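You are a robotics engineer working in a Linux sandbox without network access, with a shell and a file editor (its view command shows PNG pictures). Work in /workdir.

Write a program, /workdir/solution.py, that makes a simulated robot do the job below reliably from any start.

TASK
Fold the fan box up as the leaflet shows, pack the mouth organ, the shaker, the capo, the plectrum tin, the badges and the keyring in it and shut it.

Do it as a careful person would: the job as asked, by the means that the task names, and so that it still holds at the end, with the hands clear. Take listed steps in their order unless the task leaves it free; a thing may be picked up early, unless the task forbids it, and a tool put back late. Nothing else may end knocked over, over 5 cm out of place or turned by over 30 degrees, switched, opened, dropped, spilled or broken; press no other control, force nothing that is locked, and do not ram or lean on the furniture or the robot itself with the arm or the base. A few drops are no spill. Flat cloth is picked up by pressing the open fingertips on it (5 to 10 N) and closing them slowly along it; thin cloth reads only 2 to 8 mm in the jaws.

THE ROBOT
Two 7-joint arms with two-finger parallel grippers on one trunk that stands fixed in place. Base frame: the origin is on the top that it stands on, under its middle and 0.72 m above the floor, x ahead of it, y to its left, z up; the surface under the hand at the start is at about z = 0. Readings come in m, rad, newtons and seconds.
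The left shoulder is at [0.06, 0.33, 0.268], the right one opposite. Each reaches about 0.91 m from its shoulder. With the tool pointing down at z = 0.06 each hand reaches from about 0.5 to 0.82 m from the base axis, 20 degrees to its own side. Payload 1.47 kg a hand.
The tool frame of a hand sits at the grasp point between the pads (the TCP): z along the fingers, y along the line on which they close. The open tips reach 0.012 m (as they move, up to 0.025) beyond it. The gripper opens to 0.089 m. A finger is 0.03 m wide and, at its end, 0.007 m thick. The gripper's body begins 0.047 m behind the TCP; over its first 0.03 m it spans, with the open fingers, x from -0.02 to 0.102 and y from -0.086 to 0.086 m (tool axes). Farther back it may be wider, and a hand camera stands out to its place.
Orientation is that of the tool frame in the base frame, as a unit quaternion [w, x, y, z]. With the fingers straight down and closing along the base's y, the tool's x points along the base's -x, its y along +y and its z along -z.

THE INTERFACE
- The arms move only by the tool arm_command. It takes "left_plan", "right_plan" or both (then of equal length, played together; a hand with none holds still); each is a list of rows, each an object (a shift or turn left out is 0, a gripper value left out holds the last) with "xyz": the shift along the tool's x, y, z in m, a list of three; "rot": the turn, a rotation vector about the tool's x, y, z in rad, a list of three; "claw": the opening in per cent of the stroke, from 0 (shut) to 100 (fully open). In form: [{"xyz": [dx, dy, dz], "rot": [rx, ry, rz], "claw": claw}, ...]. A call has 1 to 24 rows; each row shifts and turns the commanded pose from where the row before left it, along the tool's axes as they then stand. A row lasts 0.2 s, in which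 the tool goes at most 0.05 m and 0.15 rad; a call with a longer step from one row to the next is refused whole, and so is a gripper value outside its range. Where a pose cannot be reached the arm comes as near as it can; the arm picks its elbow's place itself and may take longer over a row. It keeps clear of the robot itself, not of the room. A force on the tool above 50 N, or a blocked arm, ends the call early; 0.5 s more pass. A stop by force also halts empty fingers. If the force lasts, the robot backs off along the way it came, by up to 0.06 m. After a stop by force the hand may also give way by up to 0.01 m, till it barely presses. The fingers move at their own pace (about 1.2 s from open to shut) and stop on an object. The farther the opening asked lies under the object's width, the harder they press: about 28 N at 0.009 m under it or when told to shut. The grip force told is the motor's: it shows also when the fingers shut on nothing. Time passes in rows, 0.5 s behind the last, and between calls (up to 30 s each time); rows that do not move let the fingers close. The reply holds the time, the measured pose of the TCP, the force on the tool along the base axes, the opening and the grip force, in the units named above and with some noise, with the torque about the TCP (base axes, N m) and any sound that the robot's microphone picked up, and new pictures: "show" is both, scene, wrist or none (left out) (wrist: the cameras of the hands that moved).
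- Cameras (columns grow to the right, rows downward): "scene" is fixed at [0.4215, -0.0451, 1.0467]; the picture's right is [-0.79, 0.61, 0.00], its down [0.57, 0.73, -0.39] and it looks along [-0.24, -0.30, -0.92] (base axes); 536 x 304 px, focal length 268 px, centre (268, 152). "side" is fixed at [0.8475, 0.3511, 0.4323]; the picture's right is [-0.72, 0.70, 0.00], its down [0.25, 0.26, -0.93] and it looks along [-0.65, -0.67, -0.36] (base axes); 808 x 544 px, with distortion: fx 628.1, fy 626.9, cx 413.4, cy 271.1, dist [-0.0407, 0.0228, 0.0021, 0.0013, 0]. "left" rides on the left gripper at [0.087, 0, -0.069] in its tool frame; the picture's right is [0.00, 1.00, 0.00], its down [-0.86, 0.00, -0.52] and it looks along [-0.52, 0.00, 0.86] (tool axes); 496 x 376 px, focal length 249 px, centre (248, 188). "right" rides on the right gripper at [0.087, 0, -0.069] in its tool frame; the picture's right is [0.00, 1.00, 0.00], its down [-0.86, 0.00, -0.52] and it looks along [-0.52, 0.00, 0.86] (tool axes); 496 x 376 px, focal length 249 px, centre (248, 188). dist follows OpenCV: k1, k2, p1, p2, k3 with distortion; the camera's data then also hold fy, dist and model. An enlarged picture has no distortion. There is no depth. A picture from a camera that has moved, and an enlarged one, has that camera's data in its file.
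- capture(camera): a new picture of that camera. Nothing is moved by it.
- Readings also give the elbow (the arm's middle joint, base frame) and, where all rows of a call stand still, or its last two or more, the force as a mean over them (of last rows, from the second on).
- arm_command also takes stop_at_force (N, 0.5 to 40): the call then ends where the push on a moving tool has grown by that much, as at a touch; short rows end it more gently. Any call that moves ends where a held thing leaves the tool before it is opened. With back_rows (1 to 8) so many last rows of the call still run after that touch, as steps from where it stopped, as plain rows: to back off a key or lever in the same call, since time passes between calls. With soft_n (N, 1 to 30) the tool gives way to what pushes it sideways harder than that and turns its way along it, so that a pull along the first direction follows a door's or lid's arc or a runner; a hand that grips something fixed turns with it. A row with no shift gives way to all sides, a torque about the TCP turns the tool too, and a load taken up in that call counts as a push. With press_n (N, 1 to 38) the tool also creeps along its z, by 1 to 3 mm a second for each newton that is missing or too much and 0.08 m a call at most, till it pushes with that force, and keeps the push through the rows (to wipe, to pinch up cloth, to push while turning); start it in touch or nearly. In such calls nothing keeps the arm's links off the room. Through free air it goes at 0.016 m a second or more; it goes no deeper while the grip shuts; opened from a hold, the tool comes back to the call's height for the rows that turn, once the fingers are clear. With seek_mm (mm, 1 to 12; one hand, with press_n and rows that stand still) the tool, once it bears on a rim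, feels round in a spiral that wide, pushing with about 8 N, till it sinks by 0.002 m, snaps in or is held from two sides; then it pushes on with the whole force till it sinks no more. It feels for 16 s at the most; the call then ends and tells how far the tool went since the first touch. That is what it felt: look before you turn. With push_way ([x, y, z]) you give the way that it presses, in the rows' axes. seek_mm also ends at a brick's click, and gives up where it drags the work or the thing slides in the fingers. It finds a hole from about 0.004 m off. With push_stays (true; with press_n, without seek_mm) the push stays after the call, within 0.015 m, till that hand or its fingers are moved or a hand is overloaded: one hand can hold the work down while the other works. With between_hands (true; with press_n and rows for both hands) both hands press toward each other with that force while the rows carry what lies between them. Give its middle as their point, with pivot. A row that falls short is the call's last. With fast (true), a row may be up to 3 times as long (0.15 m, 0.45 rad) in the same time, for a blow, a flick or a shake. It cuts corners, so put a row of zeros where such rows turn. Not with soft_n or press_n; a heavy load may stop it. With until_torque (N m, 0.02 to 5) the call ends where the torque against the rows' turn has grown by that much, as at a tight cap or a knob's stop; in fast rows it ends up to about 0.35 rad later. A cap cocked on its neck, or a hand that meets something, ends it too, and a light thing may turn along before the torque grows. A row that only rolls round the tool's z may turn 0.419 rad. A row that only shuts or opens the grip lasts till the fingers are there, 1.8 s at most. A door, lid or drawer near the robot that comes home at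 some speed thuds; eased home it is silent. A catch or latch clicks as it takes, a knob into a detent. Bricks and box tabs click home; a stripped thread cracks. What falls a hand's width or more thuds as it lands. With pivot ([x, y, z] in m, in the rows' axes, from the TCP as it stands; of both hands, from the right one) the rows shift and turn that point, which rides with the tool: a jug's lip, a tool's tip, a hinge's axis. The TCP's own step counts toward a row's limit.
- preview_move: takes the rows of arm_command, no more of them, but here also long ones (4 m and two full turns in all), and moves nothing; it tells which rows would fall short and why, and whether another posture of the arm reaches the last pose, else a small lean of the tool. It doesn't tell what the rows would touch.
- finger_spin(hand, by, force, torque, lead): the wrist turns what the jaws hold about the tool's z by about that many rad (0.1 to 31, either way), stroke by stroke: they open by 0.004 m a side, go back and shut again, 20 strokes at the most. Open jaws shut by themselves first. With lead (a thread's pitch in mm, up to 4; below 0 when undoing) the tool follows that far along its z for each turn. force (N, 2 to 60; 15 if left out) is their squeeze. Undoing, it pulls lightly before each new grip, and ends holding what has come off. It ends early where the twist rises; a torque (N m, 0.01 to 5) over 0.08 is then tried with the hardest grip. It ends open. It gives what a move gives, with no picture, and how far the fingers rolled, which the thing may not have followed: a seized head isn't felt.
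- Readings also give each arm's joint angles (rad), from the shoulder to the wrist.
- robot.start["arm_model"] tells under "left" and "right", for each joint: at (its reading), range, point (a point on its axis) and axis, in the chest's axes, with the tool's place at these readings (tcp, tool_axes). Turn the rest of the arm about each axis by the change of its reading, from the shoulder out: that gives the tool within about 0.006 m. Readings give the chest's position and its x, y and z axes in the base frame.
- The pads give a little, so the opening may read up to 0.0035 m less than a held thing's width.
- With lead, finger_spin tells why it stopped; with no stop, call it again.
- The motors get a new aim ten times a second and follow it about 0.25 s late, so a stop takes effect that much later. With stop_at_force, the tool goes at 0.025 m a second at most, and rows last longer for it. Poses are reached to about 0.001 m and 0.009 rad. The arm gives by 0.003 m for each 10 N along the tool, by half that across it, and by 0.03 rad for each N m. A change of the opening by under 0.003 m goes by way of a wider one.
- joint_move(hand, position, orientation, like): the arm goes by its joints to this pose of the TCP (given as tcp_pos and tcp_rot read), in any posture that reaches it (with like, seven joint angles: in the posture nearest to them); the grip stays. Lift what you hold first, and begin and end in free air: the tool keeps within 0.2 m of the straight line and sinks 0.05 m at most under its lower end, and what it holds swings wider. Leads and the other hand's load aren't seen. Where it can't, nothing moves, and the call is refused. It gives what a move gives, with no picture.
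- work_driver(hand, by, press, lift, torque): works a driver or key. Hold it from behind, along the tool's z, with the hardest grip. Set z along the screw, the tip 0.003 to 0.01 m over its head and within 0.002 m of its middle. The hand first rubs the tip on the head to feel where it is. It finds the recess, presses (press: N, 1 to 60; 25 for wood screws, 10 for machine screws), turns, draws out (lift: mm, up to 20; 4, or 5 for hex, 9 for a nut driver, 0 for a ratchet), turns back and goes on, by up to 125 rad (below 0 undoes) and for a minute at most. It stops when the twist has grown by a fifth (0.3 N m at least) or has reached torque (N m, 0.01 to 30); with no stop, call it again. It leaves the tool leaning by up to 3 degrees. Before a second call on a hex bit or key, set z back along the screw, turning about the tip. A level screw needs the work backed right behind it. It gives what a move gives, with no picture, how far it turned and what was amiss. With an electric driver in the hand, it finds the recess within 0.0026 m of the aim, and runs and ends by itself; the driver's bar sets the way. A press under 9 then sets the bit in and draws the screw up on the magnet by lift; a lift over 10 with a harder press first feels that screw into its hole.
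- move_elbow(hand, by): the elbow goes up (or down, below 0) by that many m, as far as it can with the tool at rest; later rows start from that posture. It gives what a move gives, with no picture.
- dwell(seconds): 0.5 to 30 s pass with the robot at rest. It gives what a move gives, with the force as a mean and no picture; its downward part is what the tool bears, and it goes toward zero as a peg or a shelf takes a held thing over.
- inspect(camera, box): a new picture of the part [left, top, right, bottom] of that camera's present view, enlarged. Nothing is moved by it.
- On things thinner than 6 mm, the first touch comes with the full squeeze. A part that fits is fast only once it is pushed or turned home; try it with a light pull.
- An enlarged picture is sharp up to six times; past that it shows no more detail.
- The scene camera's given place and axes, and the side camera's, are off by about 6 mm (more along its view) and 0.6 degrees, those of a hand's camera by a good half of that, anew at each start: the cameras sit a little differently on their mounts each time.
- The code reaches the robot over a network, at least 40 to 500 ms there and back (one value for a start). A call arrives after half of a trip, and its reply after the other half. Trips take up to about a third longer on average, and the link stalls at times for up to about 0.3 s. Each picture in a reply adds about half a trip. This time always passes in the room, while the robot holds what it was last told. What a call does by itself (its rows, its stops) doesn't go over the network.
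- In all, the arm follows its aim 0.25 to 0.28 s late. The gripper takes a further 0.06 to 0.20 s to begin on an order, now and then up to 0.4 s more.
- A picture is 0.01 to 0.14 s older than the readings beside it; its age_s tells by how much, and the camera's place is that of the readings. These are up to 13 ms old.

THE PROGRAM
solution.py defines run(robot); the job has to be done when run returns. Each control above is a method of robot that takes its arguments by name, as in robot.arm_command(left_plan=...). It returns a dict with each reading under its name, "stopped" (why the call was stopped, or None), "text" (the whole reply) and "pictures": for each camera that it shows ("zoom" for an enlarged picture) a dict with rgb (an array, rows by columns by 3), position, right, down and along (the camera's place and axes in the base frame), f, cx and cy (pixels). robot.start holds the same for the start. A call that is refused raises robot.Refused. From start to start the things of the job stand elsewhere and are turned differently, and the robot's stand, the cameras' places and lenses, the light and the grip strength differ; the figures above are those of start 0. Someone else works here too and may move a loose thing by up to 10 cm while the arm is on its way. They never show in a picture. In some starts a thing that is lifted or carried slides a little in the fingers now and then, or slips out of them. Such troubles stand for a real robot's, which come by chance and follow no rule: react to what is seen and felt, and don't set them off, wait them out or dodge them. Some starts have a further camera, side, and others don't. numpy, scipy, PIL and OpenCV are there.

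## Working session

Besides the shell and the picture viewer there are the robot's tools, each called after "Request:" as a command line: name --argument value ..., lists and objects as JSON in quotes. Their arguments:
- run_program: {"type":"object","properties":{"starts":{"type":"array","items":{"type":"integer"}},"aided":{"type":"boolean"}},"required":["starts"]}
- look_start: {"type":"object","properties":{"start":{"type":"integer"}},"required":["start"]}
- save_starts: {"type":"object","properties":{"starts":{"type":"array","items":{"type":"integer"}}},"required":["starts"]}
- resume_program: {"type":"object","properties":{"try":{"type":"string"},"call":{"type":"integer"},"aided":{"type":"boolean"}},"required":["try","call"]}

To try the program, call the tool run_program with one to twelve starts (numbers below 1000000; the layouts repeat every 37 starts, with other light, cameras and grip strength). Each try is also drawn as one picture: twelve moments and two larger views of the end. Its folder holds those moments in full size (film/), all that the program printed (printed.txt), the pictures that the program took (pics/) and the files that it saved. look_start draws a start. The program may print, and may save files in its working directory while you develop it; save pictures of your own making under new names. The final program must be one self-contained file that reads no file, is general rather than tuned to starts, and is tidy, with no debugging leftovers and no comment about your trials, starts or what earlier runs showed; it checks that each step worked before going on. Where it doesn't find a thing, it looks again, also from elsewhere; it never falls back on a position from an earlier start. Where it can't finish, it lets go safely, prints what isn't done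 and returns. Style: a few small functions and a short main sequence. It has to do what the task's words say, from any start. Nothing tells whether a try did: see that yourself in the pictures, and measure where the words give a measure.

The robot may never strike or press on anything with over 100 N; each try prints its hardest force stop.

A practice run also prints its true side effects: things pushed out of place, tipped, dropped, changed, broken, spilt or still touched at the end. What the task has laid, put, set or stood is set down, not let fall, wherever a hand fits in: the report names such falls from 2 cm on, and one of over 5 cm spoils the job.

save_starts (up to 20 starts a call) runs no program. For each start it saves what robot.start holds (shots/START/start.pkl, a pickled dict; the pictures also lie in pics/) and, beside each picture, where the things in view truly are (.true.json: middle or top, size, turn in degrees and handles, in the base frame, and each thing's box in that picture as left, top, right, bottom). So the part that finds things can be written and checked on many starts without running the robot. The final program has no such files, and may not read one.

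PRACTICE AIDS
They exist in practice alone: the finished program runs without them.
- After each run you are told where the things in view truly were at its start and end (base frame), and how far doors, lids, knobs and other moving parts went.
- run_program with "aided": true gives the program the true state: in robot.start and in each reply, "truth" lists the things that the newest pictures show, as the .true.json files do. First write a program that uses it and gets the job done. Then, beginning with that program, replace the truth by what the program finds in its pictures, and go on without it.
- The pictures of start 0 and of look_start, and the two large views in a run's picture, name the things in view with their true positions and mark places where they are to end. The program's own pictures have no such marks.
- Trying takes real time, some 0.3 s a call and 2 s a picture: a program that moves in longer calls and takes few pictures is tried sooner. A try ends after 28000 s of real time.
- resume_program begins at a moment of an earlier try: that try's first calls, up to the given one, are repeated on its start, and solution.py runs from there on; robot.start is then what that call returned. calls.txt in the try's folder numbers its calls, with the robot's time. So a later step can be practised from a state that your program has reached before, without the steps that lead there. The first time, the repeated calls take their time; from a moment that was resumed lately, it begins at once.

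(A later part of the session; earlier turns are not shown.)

```bash
cd /workdir && ls && wc -l dev/*.py && cat dev/core.py
```

```text
dev
last.sh
mk.sh
montage.py
pics
runs
shots
solution.py
start0
tab.py
tab2.py
   46 dev/aid.py
  361 dev/core.py
   22 dev/e1.py
   32 dev/e10.py
   49 dev/e11.py
   21 dev/e12.py
    6 dev/e13.py
   14 dev/e14.py
   21 dev/e15.py
    7 dev/e16.py
   10 dev/e17.py
   20 dev/e18.py
   16 dev/e19.py
   26 dev/e2.py
   21 dev/e20.py
   19 dev/e21.py
   29 dev/e3.py
   27 dev/e4.py
   25 dev/e5.py
   20 dev/e6.py
   23 dev/e7.py
   12 dev/e8.py
   12 dev/e9.py
  240 dev/fold.py
  215 dev/lib0.py
   14 dev/t_feas.py
   13 dev/t_guard.py
   30 dev/t_map.py
   10 dev/t_out.py
   13 dev/t_out2.py
   23 dev/t_reach.py
   18 dev/t_rect.py
 1415 total
import re
import numpy as np
import cv2
from scipy.spatial.transform import Rotation
from scipy.optimize import least_squares
from collections import namedtuple

HANDS = ('left', 'right')
X, Y, Z = np.eye(3)
OPEN = 0.0888
Pose = namedtuple('Pose', 'p R o')


class Trouble(Exception):
    """A step that could not be done."""


# ---------------------------------------------------------------- geometry

def unit(v):
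    return np.asarray(v, float) / np.linalg.norm(v)


def turn(axis, degrees):
    return Rotation.from_rotvec(unit(axis) * np.radians(degrees)).as_matrix()


def rotvec(R):
    return Rotation.from_matrix(R).as_rotvec()


def sin(degrees):
    return np.sin(np.radians(degrees))


def cos(degrees):
    return np.cos(np.radians(degrees))


def down(camera_side, lean_to=X, lean=0):
    """Fingers down, the hand camera on the given side, the hand leaning toward lean_to."""
    R = np.column_stack([unit(camera_side), np.cross(-Z, unit(camera_side)), -Z])
    return turn(np.cross(Z, lean_to), lean) @ R


def tip(o):
    """How far the fingertips reach beyond the TCP at opening o."""
    return np.sqrt(0.055 ** 2 - (o / 2 - 0.009) ** 2) - 0.02974


def tips_at(point, R, o=0.0, pad=None):
    """The pose with the lowest fingertip corner at the point's height. The middle between the
    tips lies over the point or, with pad, the gripping edge of the finger on that side."""
    side = 0 if pad is None else np.sign(R[:, 1] @ pad)
    p = point - R @ [0, side * o / 2, tip(o)]
    p[2] = point[2] - (R[2, 2] * tip(o) - abs(R[2, 0]) * 0.014 - abs(R[2, 1]) * (o / 2 + 0.006))
    return Pose(p, R, o)


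def moved(pose, by):
    return pose._replace(p=pose.p + by)


def lifted(pose, z=0.15):
    """The pose drawn back along the fingers to a height at which the hand travels."""
    return pose._replace(p=pose.p + pose.R[:, 2] * max(0, z - pose.p[2]) / pose.R[2, 2])


class Frame:
    """A place and a turn on the desk."""

    def __init__(self, x, y, yaw):
        self.c, self.yaw, self.R = np.array([x, y, 0.0]), yaw, turn(Z, yaw)

    def point(self, p):
        return np.asarray(p) @ self.R.T + self.c

    def local(self, p):
        return (np.asarray(p) - self.c) @ self.R

    def pose(self, pose):
        return Pose(self.point(pose.p), self.R @ pose.R, pose.o)

    def __repr__(self):
        return '(%.4f, %.4f, %.1f deg)' % (self.c[0], self.c[1], self.yaw)


# ---------------------------------------------------------------- arm model

class ArmModel:
    """Kinematics of one arm and balls that enclose it, for many postures at once."""

    def __init__(self, start, hand):
        model, chest = start['arm_model'][hand], np.array(start['chest position'])
        self.q0, (self.low, self.high) = np.array(model['at']), np.array(model['range']).T
        self.points, self.axes = np.array(model['point']) + chest, np.array([unit(a) for a in model['axis']])
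        self.tcp, self.R0 = np.array(model['tcp']) + chest, np.array(model['tool_axes']).T
        self.cross = np.array([np.cross(a, np.eye(3)).T for a in self.axes])
        self.foot = self.points[0] * [1, 1, 0]

    def forward(self, q):
        R, t = np.tile(np.eye(3), (len(q), 1, 1)), np.zeros((len(q), 3))
        points, axes = [], []
        for point, axis, K, a in zip(self.points, self.axes, self.cross, (q - self.q0).T[:, :, None, None]):
            points.append(R @ point + t)
            axes.append(R @ axis)
            R = R @ (np.eye(3) + np.sin(a) * K + (1 - np.cos(a)) * (K @ K))
            t = points[-1] - R @ point
        return R @ self.tcp + t, R @ self.R0, np.stack(points, 1), np.stack(axes, 1)

    def natural(self, p, R):
        """Elbow-up postures near the given poses, from which to solve."""
        wrist = p - 0.2 * R[:, :, 2] - self.foot
        q = np.tile([0, 0.2, 0, 2.0, 0, 0.9, 0], (len(p), 1))
        q[:, 0] = np.sign(self.axes[0, 2]) * np.arctan2(wrist[:, 1], wrist[:, 0])
        _, now, _, axes = self.forward(q)
        d = now.transpose(0, 2, 1) @ R
        q[:, 6] = np.arctan2(d[:, 1, 0] - d[:, 0, 1], d[:, 0, 0] + d[:, 1, 1]) * np.sign(axes[0, 6] @ now[0, :, 2])
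        return np.clip(q, self.low, self.high)

    def solve(self, p, R, q, rounds):
        """Postures for the poses, and how much room each has to its limits (below 0: not reached)."""
        for _ in range(rounds):
            x, now, points, axes = self.forward(q)
            error = np.hstack([p - x, 0.3 * rotvec(R @ now.transpose(0, 2, 1))])
            size = np.linalg.norm(error, axis=1, keepdims=True)
            J = np.concatenate([np.cross(axes, x[:, None] - points), 0.3 * axes], 2)
            JJ = J.transpose(0, 2, 1) @ J
            step = J @ np.linalg.solve(JJ + 1e-4 * np.eye(6), (error * np.minimum(1, 0.15 / (size + 1e-9)))[..., None])
            q = np.clip(q + step[..., 0], self.low, self.high)
        to_limit = np.minimum(q - self.low, self.high - q).min(1)
        room = np.minimum(0.2 * (to_limit - 0.04), np.sqrt(np.linalg.eigvalsh(JJ)[:, 0].clip(0)) - 0.025)
        return q, np.where(size[:, 0] < 0.001, room, -0.02 - size[:, 0])

    def balls(self, q, o):
        """Centres and radii; the first HAND_BALLS belong to the hand."""
        x, R, points, _ = self.forward(q)
        local = np.tile(HAND[:, :3], (len(q), 1, 1))
        local[:, :4, 1] += np.outer(o, [0.5, -0.5, 0.37, -0.37])
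        shoulder, elbow, wrist = points[:, 1], points[:, 3], points[:, 5]
        arm = [wrist + (elbow - wrist) * t for t in (0, 0.25, 0.5, 0.75, 1)]
        arm += [elbow + (shoulder - elbow) * t for t in (0.33, 0.67)]
        centres = np.concatenate([x[:, None] + local @ R.transpose(0, 2, 1), np.stack(arm, 1)], 1)
        return centres, np.r_[HAND[:, 3], 0.07, 0.065, 0.06, 0.07, 0.085, 0.08, 0.08]

    def column(self, shoulder):
        return np.array([[*self.foot[:2], z, r] for z, r in ((0.02, 0.065), (0.08, 0.06), (0.14, 0.06), (0.2, 0.07), (0.27, shoulder))])


HAND = np.array([[0, 0.005, 0, 0.018], [0, -0.005, 0, 0.018], [0, 0.03, -0.05, 0.025], [0, -0.03, -0.05, 0.025],
                 [0, 0.022, -0.08, 0.035], [0, -0.022, -0.08, 0.035], [0.087, 0, -0.069, 0.026], [-0.045, 0, -0.1, 0.026],
                 [0, 0, -0.125, 0.048], [0, 0, -0.17, 0.047], [0, 0, -0.215, 0.048], [0, 0, -0.26, 0.052]])
MAST = np.array([[0, 0, 0.03, 0.06], [0, 0, 0.08, 0.055], [0.05, 0, 0.11, 0.035]]
                + [[0.03 - 0.2 * (z - 0.12), 0, z, 0.028] for z in np.arange(0.15, 0.8, 0.04)])


def gap(centres, radii, others, other_radii):
    """The least distance between two sets of balls, over their last axis."""
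    d = np.linalg.norm(centres[..., :, None, :] - others[..., None, :, :], axis=-1)
    return (d - radii[:, None] - other_radii).min((-1, -2))


Plan = namedtuple('Plan', 'hand index q room')


class Planner:
    """Chooses among ways of doing a move the one that leaves the arms most room."""
    ENOUGH = 0.035

    def __init__(self, start):
        self.arms = {hand: ArmModel(start, hand) for hand in HANDS}
        self.things = np.zeros((0, 4))

    def rate(self, hand, paths):
        """For equally long lists of poses: first postures, room, and the balls along each."""
        arm, other = self.arms[hand], self.arms[other_hand(hand)]
        fixed, own = np.vstack([MAST, other.column(0.12), self.things]), arm.column(0.095)
        q, first, room, swept = None, None, np.inf, []
        for poses in zip(*paths):
            p, R, o = (np.array(v) for v in zip(*poses))
            q, free = arm.solve(p, R, arm.natural(p, R), 14) if q is None else arm.solve(p, R, q, 6)
            first = q if first is None else first
            centres, radii = arm.balls(q, o)
            n = len(HAND) + 1
            room = np.minimum(np.minimum(room, free), np.minimum(gap(centres, radii, fixed[:, :3], fixed[:, 3]),
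                                                                 gap(centres[:, :n], radii[:n], own[:, :3], own[:, 3])))
            swept.append(centres)
        return first, room, swept, radii

    def alone(self, paths, costs=0.0, hands=HANDS):
        best = []
        for hand in hands:
            q, room, _, _ = self.rate(hand, paths)
            score = np.minimum(room, self.ENOUGH) + 0.02 * room - costs
            best.append((score.max(), Plan(hand, score.argmax(), q[score.argmax()], room[score.argmax()])))
        return max(best, key=lambda b: b[0])[1]

    def together(self, work, hold, costs=0.0):
        """The best working path for one hand with a holding path for the other; costs[work, hold]."""
        best, costs = [], costs + np.zeros((len(work), len(hold)))
        for hand in HANDS:
            qw, room_w, balls_w, radii_w = self.rate(hand, work)
            qh, room_h, balls_h, radii_h = self.rate(other_hand(hand), hold)
            balls_w, radii_w = np.concatenate(balls_w, 1), np.tile(radii_w, len(balls_w))
            room = np.minimum.outer(room_w, room_h)
            for i in np.flatnonzero(room_w > -0.02):
                j = (room_h > -0.02) & np.isfinite(costs[i])
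                room[i, j] = np.minimum(room[i, j], gap(balls_h[-1][j], radii_h, balls_w[i], radii_w))
            score = np.minimum(room, self.ENOUGH) + 0.02 * room - costs
            i, j = np.unravel_index(score.argmax(), score.shape)
            best.append((score[i, j], Plan(hand, i, qw[i], room[i, j]), Plan(other_hand(hand), j, qh[j], room[i, j])))
        return max(best, key=lambda b: b[0])[1:]


def other_hand(hand):
    return HANDS[hand == 'left']


# ---------------------------------------------------------------- moving

class Arms:
    """Moves the hands through poses in the base frame and keeps the newest readings."""

    def __init__(self, robot):
        self.robot, self.reading, self.planner = robot, robot.start, Planner(robot.start)
        self.aim = {hand: self.pose(hand) for hand in HANDS}
        self.parked = set()

    def call(self, control, **arguments):
        reply = getattr(self.robot, control)(**arguments)
        if 'left_tcp_pos' in reply:
            self.reading = reply
        return reply

    def pose(self, hand):
        w, x, y, z = self.reading[hand + '_tcp_rot']
        return Pose(np.array(self.reading[hand + '_tcp_pos']), Rotation.from_quat([x, y, z, w]).as_matrix(),
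                    self.reading[hand + '_opening'])

    def force(self, hand):
        return np.array(self.reading.get(hand + '_mean force', self.reading[hand + '_wrist_force']))

    def rows(self, hand, poses, step, rest):
        rows, ends, now = [], [], self.aim[hand]
        for pose in poses:
            w = rotvec(now.R.T @ pose.R)
            n = max(1, int(np.ceil(max(np.linalg.norm(pose.p - now.p) / step, np.linalg.norm(w) / 0.13) - 1e-6)))
            part, shift = Rotation.from_rotvec(w / n).as_matrix(), (pose.p - now.p) / n
            for _ in range(n):
                rows.append({'xyz': (now.R.T @ shift).tolist(), 'rot': (w / n).tolist()})
                if pose.o is not None and pose.o != now.o:
                    rows[-1]['claw'] = float(np.clip(100 * pose.o / OPEN, 0, 100))
                now = Pose(now.p + shift, now.R @ part, now.o if pose.o is None else pose.o)
                ends.append(now)
        return rows + [{'xyz': [0, 0, 0]}] * rest, ends + [now] * rest

    def move(self, hand, poses, step=0.03, rest=0, carrying=False, **options):
        """Goes through the poses; returns why it stopped early, if it did."""
        self.parked.discard(hand)
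        rows, ends = self.rows(hand, [poses] if isinstance(poses, Pose) else poses, step, rest)
        while rows:
            reply = self.call('arm_command', **{hand + '_plan': rows[:24]}, **options)
            self.aim[hand], why = ends[:24][-1], reply['stopped']
            if not why and 'short by' not in reply['text']:
                rows, ends = rows[24:], ends[24:]
                continue
            self.aim[hand] = self.pose(hand)._replace(o=None)
            log('  stop', hand, why or [l for l in reply['text'].split('\n') if 'short' in l])
            if carrying or 'left the tool' not in (why or ''):
                return why or 'fell short'
            row = re.search(r'row (\d+)', why)
            rows, ends = self.rows(hand, ends[int(row.group(1)) - 1 if row else len(ends[:24]) - 1:], step, 0)

    def go(self, hand, poses, **options):
        """A move that has to reach its end."""
        why = self.move(hand, poses, **options)
        if why:
            raise Trouble('the %s hand was stopped (%s)' % (hand, why))

    def follow(self, hand, poses, along, lag=0.0):
        """Goes from pose to pose and makes up for how far the arm gives in the direction along."""
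        for pose in poses:
            self.go(hand, moved(pose, lag * along), step=0.01, rest=2)
            lag = np.clip(lag + along @ (pose.p - self.pose(hand).p), -0.012, 0.012)
            if np.linalg.norm(self.force(hand)) > 28:
                raise Trouble('the card jams under the %s hand' % hand)
        return lag

    def shift(self, hand, by, **options):
        self.go(hand, self.aim[hand]._replace(p=self.aim[hand].p + by), **options)

    def grip(self, hand, o):
        self.call('arm_command', **{hand + '_plan': [{'claw': float(np.clip(100 * o / OPEN, 0, 100))}]})
        self.aim[hand] = self.aim[hand]._replace(o=o)
        return self.reading[hand + '_opening']

    def rise(self, hand, z=0.15):
        if self.aim[hand].p[2] < z - 0.012:
            self.go(hand, lifted(self.aim[hand], z), step=0.04)

    def swing(self, hand, pose, like):
        """By the joints, through free air."""
        x, y, z, w = Rotation.from_matrix(pose.R).as_quat().tolist()
        reply = self.call('joint_move', hand=hand, position=pose.p.tolist(), orientation=[w, x, y, z], like=like.tolist())
        self.parked.discard(hand)
        self.aim[hand] = pose._replace(o=self.aim[hand].o)
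        if reply['stopped']:
            self.aim[hand] = self.pose(hand)._replace(o=None)
            raise Trouble('the %s hand was stopped (%s)' % (hand, reply['stopped']))

    def over(self, plan, pose):
        """Brings the hand above the pose, in the planned posture and with the pose's opening."""
        self.rise(plan.hand)
        if self.in_way(plan.hand, plan.q):
            self.park(plan.hand)
            log('  via park', self.in_way(plan.hand, plan.q))
        self.swing(plan.hand, lifted(pose), plan.q)
        if pose.o is not None and pose.o != self.aim[plan.hand].o:
            self.grip(plan.hand, pose.o)

    def park(self, hand):
        if hand not in self.parked:
            side = 1 if hand == 'left' else -1
            arm, p = self.planner.arms[hand], np.array([[0.36, side * 0.48, 0.32]])
            R = down(turn(Z, side * 27) @ X)[None]
            like, _ = arm.solve(p, R, arm.natural(p, R), 14)
            like[0, 6] = self.joints(hand)[6]
            self.rise(hand)
            self.swing(hand, Pose(p[0], arm.forward(like)[1][0], None), like[0])
            self.parked.add(hand)

    def settle(self, hand, pose, **options):
        """Goes to a pose in free air and takes up the small error with which it is reached."""
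        self.go(hand, pose, rest=3, **options)
        self.aim[hand] = self.pose(hand)._replace(o=self.aim[hand].o)

    def press(self, hand, pose, push):
        """Sets the fingertips down at the pose and leaves them pushing with the force push."""
        self.settle(hand, lifted(pose, pose.p[2] + 0.008))
        idle, give = self.force(hand), np.array([0.0004, 0.0004, 0.00045])
        self.go(hand, [pose, pose._replace(p=pose.p + give * push * 0.9 - self.to_shoulder(hand) * push[2] * 0.00013)], step=0.0025, rest=2)
        for _ in range(6):
            missing = push + self.force(hand) - idle
            if np.linalg.norm(missing) < 3 - 0.1 * push[2]:
                return
            self.shift(hand, np.clip(give * missing, -0.007, 0.007), step=0.0025, rest=2)
        raise Trouble('the %s hand finds no hold on the card' % hand)

    def in_way(self, hand, q):
        """Whether the other arm stands where this one passes on its way to the posture q."""
        other = other_hand(hand)
        way = np.linspace(self.joints(hand), q, 12)
        centres, radii = self.planner.arms[hand].balls(way, np.full(len(way), self.pose(hand).o))
        others, other_radii = self.planner.arms[other].balls(self.joints(other)[None], [self.pose(other).o])
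        return gap(centres, radii, others, other_radii).min() < 0.004

    def to_shoulder(self, hand):
        return unit((self.planner.arms[hand].foot - self.aim[hand].p) * [1, 1, 0])

    def joints(self, hand):
        return np.array(self.reading[hand + '_joint angles'])
```

```bash
cd /workdir && cat dev/fold.py dev/aid.py dev/e13.py dev/e19.py dev/e21.py; ls runs/046_start6; cat runs/046_start6/printed.txt
```

```text
# ---------------------------------------------------------------- folding

CARD = 0.003
Job = namedtuple('Job', 'ways holds costs')
RIM = np.array([[sx * 0.1, y, 0.045] for sx in (1, -1) for y in np.arange(-0.14, 0.141, 0.02)]
               + [[sx * x, sy * 0.088, 0.047] for sx in (1, -1) for sy in (1, -1) for x in (0.045, 0.065, 0.085)])


def clears_walls(pose):
    """Whether knuckles, body and camera of the hand stay off the upright sides and ears."""
    return gap(pose.p + HAND[2:8, :3] @ pose.R.T, HAND[2:8, 3], RIM, 0.005) > 0


def holds(points, away):
    """Poses of shut fingertips on the card at the points, leaning roughly away from the work."""
    leans = [(away, 12), (away, 30)] + [(turn(Z, a) @ away, 30) for a in (-90, -45, 45, 90)]
    poses = [tips_at(np.r_[point[:2], CARD], down(turn(Z, a) @ X, *lean))
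             for point in points for a in (0, 90, 180, 270) for lean in leans]
    return [pose for pose in poses if clears_walls(pose)]


def tilt(pose):
    return 1 + pose.R[2, 2]


def outline(way):
    """The few poses by which a way, a list of strokes, is judged."""
    return [lifted(way[0][0])] + [pose for stroke in way for pose in stroke[::max(1, (len(stroke) - 1) // 4)]]


def plan_job(arms, box, job):
    costs = job.costs + 0.03 * np.add.outer([tilt(way[0][0]) for way in job.ways], [tilt(pose) for pose in job.holds])
    return arms.planner.together([[box.pose(pose) for pose in outline(way)] for way in job.ways],
                                 [[box.pose(lifted(pose)), box.pose(pose)] for pose in job.holds], costs)


def hold_and_reach(arms, box, job, push=-14 * Z):
    """One hand holds the card down; the other comes over the start of its way, which is returned."""
    work, hold = plan_job(arms, box, job)
    log('  plan', work.hand, work.index, hold.index, 'room %.3f' % work.room)
    if work.room < 0:
        raise Trouble('out of reach')
    for hand in HANDS:
        arms.rise(hand)
    if arms.in_way(hold.hand, hold.q):
        arms.park(work.hand)
    pose = box.pose(job.holds[hold.index])
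    arms.over(hold, pose)
    arms.press(hold.hand, pose, box.R @ push)
    way = [[box.pose(pose) for pose in stroke] for stroke in job.ways[work.index]]
    arms.over(work, way[0][0])
    return work.hand, way


def scoop_job(hinge, out, along, inside, width, bend, sweep, o=0.05, lean=6, first=32):
    """A pad meets the edge of a flat panel and lifts it by friction. Then it follows bend, and the shut
    fingertips follow sweep; both are pairs of distance out from the crease and height."""
    def way(start, slant, camera):
        R, shut = (turn(out, slant) @ down(camera, out, a) for a in (6, lean))
        lift = [((width - 0.008) * cos(a), (width - 0.008) * sin(a)) for a in range(0, first + 1, 8)]
        return [[tips_at(start + out * d + Z * z, R, o, out) for d, z in stroke]
                for stroke in ([(width + 0.009, 0.006), (width + 0.009, 0)], lift, bend)] + [[tips_at(start + out * d + Z * z, shut) for d, z in sweep]]
    side = np.cross(Z, out)
    starts = [np.r_[hinge, 0] + side * s for s in along]
    ways = [way(start, slant, camera * side) for start in starts for camera in (1, -1) for slant in (0, -25, 25)]
    poses = [holds([start - out * d for d in inside], -out) for start in starts]
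    in_line = np.equal.outer(np.arange(len(ways)) // 6, [k for k, some in enumerate(poses) for _ in some])
    return Job(ways, sum(poses, []), np.where(in_line, 0, np.inf))


def round_crease(r, first, last, out=0.009, z=0.001):
    return [(r * cos(a) + out, r * sin(a) + z) for a in np.linspace(first, last, 9)]


def push_edge(arms, hand, start, pose, inward, newtons):
    """Sets the pad on the desk and pushes it against the card's edge; returns how far past the pose it had to go."""
    idle, extra, sink = arms.force(hand), 0.0, 0.0025
    arms.go(hand, moved(start, -sink * Z), step=0.002, rest=2)
    if arms.pose(hand).p[2] < start.p[2] - 0.0015:
        sink = 0.0005
        arms.go(hand, moved(start, -sink * Z))
    sink += 0.0002 * newtons * max(0, inward @ arms.to_shoulder(hand))
    for _ in range(4):
        arms.go(hand, moved(pose, inward * extra - sink * Z), step=0.004, rest=2)
        missing = newtons + (arms.force(hand) - idle) @ inward
        if missing < 2:
            break
        extra += min(missing / 1500, 0.005)
    return extra if missing < newtons / 2 else None


def scoop(arms, box, job, out, newtons=17):
    """A first short lift leaves the edge off the desk, so that the pad then takes it from lower down.
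    Ends with shut fingers at the start of the sweep, which is returned."""
    hand, ((hover, desk), lift, bend, sweep) = hold_and_reach(arms, box, job, newtons * (0.35 * out - 1.8 * Z))
    inward = box.R @ -out
    for _ in range(5):
        arms.settle(hand, hover)
        idle = arms.force(hand)
        extra = push_edge(arms, hand, desk, lift[0], inward, newtons)
        if extra is None:
            arms.shift(hand, 0.01 * Z)
            continue
        if len(lift) > 5:
            for pose in lift[:-1]: arms.go(hand, moved(pose, inward * extra), step=0.008, rest=2); state(arms, hand, 'pre', box); peek(arms, 'pre', pose.p, 0.1)
            arms.go(hand, moved(lift[-1], inward * extra), step=0.008, rest=2)
        else: arms.go(hand, [moved(pose, inward * extra) for pose in lift[1:]], step=0.008, rest=2)
        state(arms, hand, 'pre', box)
        lifting = (idle - arms.force(hand)) @ inward > 1.5
        arms.go(hand, [moved(lift[-1], -0.03 * inward), moved(hover, 0.02 * Z - 0.005 * inward), hover])
        if lifting:
            break
    else:
        raise Trouble('the pad slips off the edge of the card')
    arms.go(hand, [desk, moved(bend[0], inward * extra / 2)], step=0.005)
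    arms.go(hand, [moved(pose, inward * extra / 2) for pose in bend[1:]], step=0.015, rest=2)
    peek(arms, 'bent', box.c)
    arms.go(hand, [bend[-2], bend[-3]])
    return hand, sweep


def against(point, push, R, off=0.0):
    """Shut fingertips at the back of an upright panel through the point, to be pushed that way."""
    thick = abs(push @ R[:, 0]) * 0.015 + abs(push @ R[:, 1]) * 0.01 + max(0, -push @ R[:, 2]) * (0.052 - point[2])
    return tips_at(point - push * (thick + CARD / 2 + off), R)


def ear_job(sx, sy):
    """Shut fingertips sweep an upright ear round its crease."""
    def at(R, angle, off=0.0):
        along, across = sy * Y * cos(angle) - sx * X * sin(angle), -sx * X * cos(angle) - sy * Y * sin(angle)
        return against(np.array([sx * 0.0965, sy * 0.088, 0.015]) + along * 0.04, across, R, off)
    turns = [down(turn(Z, a) @ X, *lean) for a in (0, 90, 180, 270)
             for lean in [(X, 0)] + [(turn(Z, b) @ X, 20) for b in (0, 90, 180, 270)]]
    ways = [[[at(R, -65, 0.006)] + [at(R, angle) for angle in np.linspace(-45, 165, 20)]] for R in turns if R[2, 0] > -0.1]
    points = [(-sx * x, -sy * y) for x in (-0.03, 0.03) for y in (0.03, 0.115)]
    return Job(ways, holds(points, unit([-0.5 * sx, -sy, 0])), 0)


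def fold_ear(arms, box, job):
    hand, (sweep,) = hold_and_reach(arms, box, job)
    arms.go(hand, sweep + sweep[:10:-2])
    arms.rise(hand)


def flap_job(hinge, out, along, inside, width):
    """After the scoop, the shut fingertips lay the panel over and take it down by its free edge."""
    edge = [(width * cos(a) + 0.004, width * sin(a) - 0.0005) for a in (131, 141, 152, 163)]
    return scoop_job(hinge, out, along, inside, width, round_crease(width - 0.008, 0, 96, 0, 0),
                     [(width + 0.011, 0.025)] + round_crease(width - 0.011, 70, 128) + edge)


def side_job(sx):
    return flap_job((sx * 0.0965, 0), sx * X, (-0.05, 0, 0.05), (0.115, 0.14), 0.051)


def fold_flap(arms, box, job, out):
    """Card springs back by half, so the panel is bent as far as it goes."""
    hand, sweep = scoop(arms, box, job, out)
    arms.go(hand, [lifted(arms.aim[hand], 0.09), lifted(sweep[0], 0.09)._replace(o=None)])
    arms.grip(hand, 0)
    arms.go(hand, sweep[:-4])
    arms.follow(hand, sweep[-4:], box.R @ out)
    for _ in range(4):
        if arms.force(hand)[2] < 13:
            arms.shift(hand, -0.003 * Z + 0.001 * arms.to_shoulder(hand), step=0.003, rest=2)
    state(arms, hand, 'over', box); peek(arms, 'over', box.c)
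    arms.go(hand, moved(sweep[-4], 0.03 * Z - 0.01 * box.R @ out), step=0.012)
    arms.rise(hand)


def slide(arms, box, goal, walls):
    """Pinches one of the upright walls and slides the box to the goal."""
    turned = (goal.yaw - box.yaw + 180) % 360 - 180
    frames = [Frame(*(box.c + (goal.c - box.c) * t)[:2], box.yaw + turned * t) for t in np.linspace(0, 1, 13)]
    grips = [Pose(np.r_[point, 0.043], turn(out, slant) @ down(camera * np.cross(Z, out)), 0.05)
             for point, out in walls for camera in (1, -1) for slant in (0, -20, 20)]
    paths = [[frame.pose(grip) for frame in frames] for grip in grips]
    plan = arms.planner.alone([outline([path]) for path in paths], 0.03 * np.array([tilt(grip) for grip in grips]))
    log('  slide', plan.hand, plan.index, 'room %.3f' % plan.room)
    hand, path = plan.hand, paths[plan.index]
    arms.park(other_hand(hand))
    arms.over(plan, path[0])
    arms.go(hand, path[0])
    arms.grip(hand, 0)
    arms.go(hand, [pose._replace(o=0) for pose in path[1:]])
    arms.grip(hand, 0.05)
    arms.rise(hand)


def on_strip(wall, top, inner, s, off):
    """The point s along the inner wall and off outside it, at these angles of the three front creases."""
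    angles = np.cumsum([wall, top, inner, -90])
    return np.array([0.051, 0.0065, s, off]) @ np.column_stack([cos(angles), sin(angles)]) + (0, CARD / 2)


def front_job():
    bend = [(r * cos(a), r * sin(a)) for r, a in zip(np.linspace(0.098, 0.078, 9), np.linspace(0, 96, 9))]
    return scoop_job((0, -0.0915), -Y, (0,), (0.15, 0.2), 0.1055, bend, [], 0.085, first=48)


def front_point(d, z):
    return np.array([0, -0.0915 - d, z])


def curl_ways():
    """The hand on the inner wall, as the three front creases go through these angles."""
    def held(angles, camera, slant):
        R = turn(X, 90 - sum(angles)) @ turn(Y, slant) @ down(camera * X)
        return Pose(front_point(*on_strip(*angles, 0.043, 0)), R, 0.07)
    states = ((42, 17, 5), (35, 35, 20), (28, 55, 32), (25, 65, 39), (22, 75, 45))
    return [[held(angles, camera, slant) for angles in states] for camera in (1, -1) for slant in (0, -20, 20)]


def lock_job():
    """The outer fingertip stands the wall up while the inner one rolls the inner wall over the ears and down."""
    def prongs(camera, slant, d, z, lean, o):
        R = turn(X, lean) @ turn(Y, slant) @ down(camera * X)
        return Pose(front_point(d, z) - R @ [0, camera * o / 2, tip(o)], R, o)
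    steps = [(0.105, 0.035, 50, 0.05), (0.05, 0.04, 50, 0.05), (0.022, 0.045, 50, 0.05), (0.004, 0.046, 50, 0.05)]
    steps += [(0.004, 0.046 - 0.001 * k, 50 - 10 * k, 0.05 - 0.0036 * k) for k in range(1, 6)]
    steps += [(0.003, 0.041 - 0.004 * k, 0, 0.032 - 0.004 * k) for k in range(1, 6)]
    ways = [[[prongs(camera, slant, *step) for step in steps]] for camera in (1, -1) for slant in (0, -12, 12)]
    return Job(ways, holds([(x, y) for x in (-0.03, 0.03) for y in (0.04, 0.115)], Y), 0)


def curl(arms, box):
    paths = [[box.pose(p) for p in way] for way in curl_ways()]
    plan = arms.planner.alone([outline([p]) for p in paths], 0.005 * (np.arange(6) % 3 > 0))
    log('  curl', plan.hand, plan.index, 'room %.3f' % plan.room)
    hand, path = plan.hand, paths[plan.index]
    arms.park(other_hand(hand))
    arms.over(plan, path[0])
    arms.go(hand, path[0])
    arms.grip(hand, 0)
    arms.go(hand, [pose._replace(o=0) for pose in path[1:] + path[-2:0:-1]])
    arms.grip(hand, 0.05)
    arms.rise(hand)
from PIL import Image
np.set_printoptions(suppress=True, precision=4, linewidth=200)
_LOG = []
def log(*a):
    s = ' '.join(str(x) for x in a); print(s)
TRUTH = {}
def note(reply):
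    for t in reply.get('truth', []) or []: TRUTH[t['name']] = t
    return reply
def true_box():
    t = TRUTH['fan box']; return Frame(t['centre'][0], t['centre'][1], t['yaw'])
def true_frame(arms):
    """truth frame with the yaw refined from the pivots"""
    TRUTH.clear(); note(arms.call('capture', camera='scene'))
    f = true_box(); loc = {'right side': (0.0965, 0), 'left side': (-0.0965, 0), 'front wall': (0, -0.0915), 'back wall': (0, 0.0915)}
    return f
def angles():
    return {k[8:]: t['now'] for k, t in TRUTH.items() if k.startswith('fan box ') and abs(t.get('now', 0)) > 0.4}
def peek(arms, tag, p=None, half=0.22, cam="side"):
    if cam not in SIDE: cam = "scene"
    TRUTH.clear(); c = SIDE.get(cam)
    if p is None or c is None:
        r = note(arms.call('capture', camera=cam)); pic = r['pictures'][cam]
    else:
        d = np.array(p) - c['position']; z = d @ c['along']
        u, v = c['cx'] + c['f'] * (d @ c['right']) / z, c['cy'] + c['f'] * (d @ c['down']) / z
        r = c['f'] * half / z; H, W = c['rgb'].shape[:2]
        r = note(arms.call('inspect', camera=cam, box=[int(max(0, u - r)), int(max(0, v - r * H / W)), int(min(W, u + r)), int(min(H, v + r * H / W))])); pic = r['pictures']['zoom']
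    Image.fromarray(pic['rgb']).save('%04d_%s.png' % (arms.reading['time'], tag))
    t = TRUTH.get('fan box', {})
    log('  ', tag, t.get('centre', [0])[:2], t.get('yaw'), ' '.join('%s=%.0f' % (''.join(w[0] for w in k.split()), v) for k, v in sorted(angles().items())))
SIDE = {}
def begin(robot):
    if 'arm_model' not in robot.start:
        if 'left_tcp_pos' not in robot.start: robot.start.update(robot.dwell(seconds=0.5))
        robot.start['arm_model'] = MODEL; robot.start.setdefault('pictures', {})
    arms = Arms(robot); note(robot.start)
    for cam in ('side', 'scene'):
        try: SIDE[cam] = robot.start['pictures'].get(cam) or note(arms.call('capture', camera=cam))['pictures'][cam]
        except robot.Refused: pass
    return arms
def state(arms, hand, tag, f=None):
    e = (arms.pose(hand).p - arms.aim[hand].p) * 1000; F = arms.force(hand)
    if f is not None: e, F = e @ f.R, F @ f.R
    log('  ', tag, hand[0], 't%.0f' % arms.reading['time'], 'e', e.round(1), 'F', F.round(1), 'o', arms.reading[hand + '_opening'])
MODEL = {'left': {'at': [0.4468, 0.19722, 0.30578, 1.58162, -0.06021, 1.372, -2.38272], 'range': [[-3.05433, 3.05433], [-2.02458, 2.05949], [-3.05433, 3.05433], [-0.05236, 3.15905], [-3.05433, 3.05433], [-1.65806, 3.10669], [-3.05433, 3.05433]], 'point': [[0.06, 0.33, 0.0], [0.06, 0.33, 0.0], [0.1118, 0.3052, 0.2874], [0.1492, 0.2697, 0.2775], [0.4072, 0.0316, 0.2858], [0.4072, 0.0316, 0.2858], [0.4623, -0.0207, 0.1888]], 'axis': [[0.0, 0.0, -1.0], [0.432, 0.9019, 0.0], [-0.1767, 0.0846, -0.9806], [0.6782, 0.7325, -0.059], [-0.7114, 0.6745, 0.1974], [0.688, 0.7257, 0.0], [0.0, 0.0, 1.0]], 'slides': [False, False, False, False, False, False, False], 'tcp': [0.4623, -0.0207, 0.039], 'tool_axes': [[-1.0, 0.0, 0.0], [0.0, 1.0, 0.0], [0.0, 0.0, -1.0]]},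 'right': {'at': [-1.56137, -0.25499, 0.0103, 2.19091, 0.00279, 1.20567, 1.58912], 'range': [[-3.05433, 3.05433], [-2.02458, 2.05949], [-3.05433, 3.05433], [-0.05236, 3.15905], [-3.05433, 3.05433], [-1.65806, 3.10669], [-3.05433, 3.05433]], 'point': [[0.06, -0.33, 0.0], [0.06, -0.33, 0.0], [0.0593, -0.2561, 0.2836], [0.0603, -0.3069, 0.2968], [0.0669, -0.6544, 0.2469], [0.0669, -0.6544, 0.2469], [0.0683, -0.7304, 0.1498]], 'axis': [[0.0, 0.0, 1.0], [1.0, 0.0093, 0.0], [-0.0024, 0.2521, 0.9677], [0.9998, 0.0193, -0.0026], [0.0171, -0.9339, -0.3572], [0.9998, 0.0184, 0.0], [0.0, 0.0001, -1.0]], 'slides': [False, False, False, False, False, False, False], 'tcp': [0.0683, -0.7304, 0.0], 'tool_axes': [[-1.0, -0.0001, 0.0], [0.0, 1.0, 0.0001], [0.0, 0.0001, -1.0]]}}
def resync(arms):
    for h in HANDS:
        arms.aim[h] = arms.aim[h]._replace(o=None)
        if arms.aim[h].p[2] < 0.1:
            arms.move(h, lifted(arms.aim[h])); arms.aim[h] = arms.pose(h)._replace(o=None)
    peek(arms, 'a', cam='scene'); return true_box()
def sounds(arms):
    return [l for l in arms.reading['text'].split('\n') if 'click' in l or 'sound' in l or 'heard' in l]
def lock(arms, box):
    hand, (path,) = hold_and_reach(arms, box, lock_job()); F = box.point([0, -0.09, 0.04])
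    arms.go(hand, path[:3]); lag = 0.0
    try:
        for pose in path[3:]:
            lag = arms.follow(hand, [pose], box.R @ Y, lag); state(arms, hand, 'lock %.1f' % (1000 * lag), box); sounds(arms) and log(sounds(arms)); peek(arms, 'lock', F, 0.16)
            if np.linalg.norm(arms.force(hand)) > 16: raise Trouble('jam')
        arms.grip(hand, 0); state(arms, hand, 'pinch', box); sounds(arms) and log(sounds(arms)); peek(arms, 'pinch', F, 0.16)
        arms.shift(hand, -0.006 * Z, step=0.002, rest=2); state(arms, hand, 'down', box); sounds(arms) and log(sounds(arms)); peek(arms, 'down', F, 0.16)
    except Trouble as e: log(e)
    arms.grip(hand, 0.03); arms.rise(hand); arms.rise(other_hand(hand)); peek(arms, 'free', F, 0.16)
def run(robot):
    arms = begin(robot); box = resync(arms)
    lock(arms, box)
def look(arms, box, tag):
    peek(arms, tag, box.c, 0.25)
    if 'fan box' not in TRUTH: peek(arms, tag, cam='scene')
    return true_box()
SIDES = [((sx * 0.0965, 0), sx * X) for sx in (1, -1)]
def run(robot):
    arms = begin(robot); box = resync(arms)
    for sx in (1, -1):
        fold_flap(arms, box, side_job(sx), sx * X); box = look(arms, box, 'side')
    for h in HANDS: arms.rise(h)
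    goal = Frame(0.345, 0.15, 14); slide(arms, box, goal, SIDES); box = look(arms, goal, 'slid')
    for sy in (-1, 1):
        for sx in (1, -1):
            fold_ear(arms, box, ear_job(sx, sy)); box = look(arms, box, 'ear')
    hand, _ = scoop(arms, box, front_job(), -Y, 12)
    arms.rise(hand); arms.rise(other_hand(hand)); box = look(arms, box, 'front')
    curl(arms, box); box = look(arms, box, 'curled')
    for side in SIDES:
        slide(arms, box, box, [side]); box = look(arms, box, 'squared')
0338_a.png
0359_lock.png
0361_lock.png
0363_lock.png
0365_lock.png
0368_lock.png
0370_lock.png
0372_lock.png
0374_lock.png
0376_lock.png
0378_lock.png
0380_lock.png
0386_free.png
calls.txt
film
film.png
pics
printed.txt
solution.py
   a [0.342, 0.144] 14.0 fw=38 iw=2 lbe=82 lfe=86 ls=90 rfe=86 wt=49
  plan right 2 38 room 0.090
   lock 1.3 r t360 e [-0.2 -1.3  0.6] F [-1.  -2.2  0.2] o 0.05
   lock [0.342, 0.144] 14.0 fw=86 iw=2 lbe=82 lfe=89 rbe=83 rfe=89 wt=51
   lock 1.1 r t362 e [ 0.3 -1.1  0.7] F [-1.1 -1.7  0.5] o 0.0463
   lock [0.342, 0.144] 14.0 fw=88 iw=2 lbe=82 lfe=90 rbe=83 rfe=90 wt=61
   lock 2.1 r t364 e [ 0.7 -2.1  0.8] F [-0.1 -0.9  1.2] o 0.0431
   lock [0.342, 0.144] 14.0 fw=87 iw=4 lbe=82 lfe=89 rbe=83 rfe=89 wt=74
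   lock 1.6 r t366 e [ 0.2 -1.6  1.8] F [ 1.  -0.1  2.1] o 0.0392
   lock [0.342, 0.144] 14.0 fw=88 iw=5 lbe=82 lfe=90 rbe=83 rfe=90 wt=83
   lock 1.6 r t368 e [ 0.1 -1.6  2.3] F [ 0.4 -0.1  2.9] o 0.0358
   lock [0.342, 0.144] 14.0 fw=87 iw=8 lbe=82 lfe=90 rbe=83 rfe=90 wt=96
   lock 0.5 r t370 e [ 0.  -0.5  3.6] F [-1.2 -0.7  6.7] o 0.0324
   lock [0.342, 0.144] 14.0 fw=88 iw=18 lbe=82 lfe=90 rbe=83 rfe=90 wt=98
   lock -0.4 r t372 e [0.4 0.4 5.4] F [-2.4  0.2  9.2] o 0.0307
   lock [0.342, 0.144] 14.0 fw=88 iw=24 lbe=82 lfe=90 rbe=83 rfe=90 wt=98
   lock -1.4 r t374 e [0.6 1.4 5.9] F [-1.2  1.8  8.3] o 0.0262
   lock [0.342, 0.144] 14.0 fw=88 iw=37 lbe=82 lfe=90 rbe=83 rfe=90 wt=97
   lock -2.3 r t376 e [0.8 2.3 5.1] F [1.7 4.6 5.6] o 0.0205
   lock [0.342, 0.144] 14.0 fw=89 iw=53 lbe=82 lfe=90 rbe=83 rfe=90 wt=98
   lock -3.6 r t378 e [0.4 3.6 7.1] F [-1.8  4.7 11.1] o 0.0175
   lock [0.342, 0.144] 14.0 fw=89 iw=62 lbe=82 lfe=90 rbe=83 rfe=90 wt=98
   lock -6.8 r t380 e [ 0.4  6.8 11. ] F [-2.2  7.6 15.6] o 0.0175
   lock [0.342, 0.144] 14.0 fw=89 iw=62 lbe=82 lfe=90 rbe=83 rfe=90 wt=97
jam
   free [0.343, 0.144] 15.0 fw=51 iw=34 lfe=88 rbe=83 rfe=88 rs=90 wt=55
```

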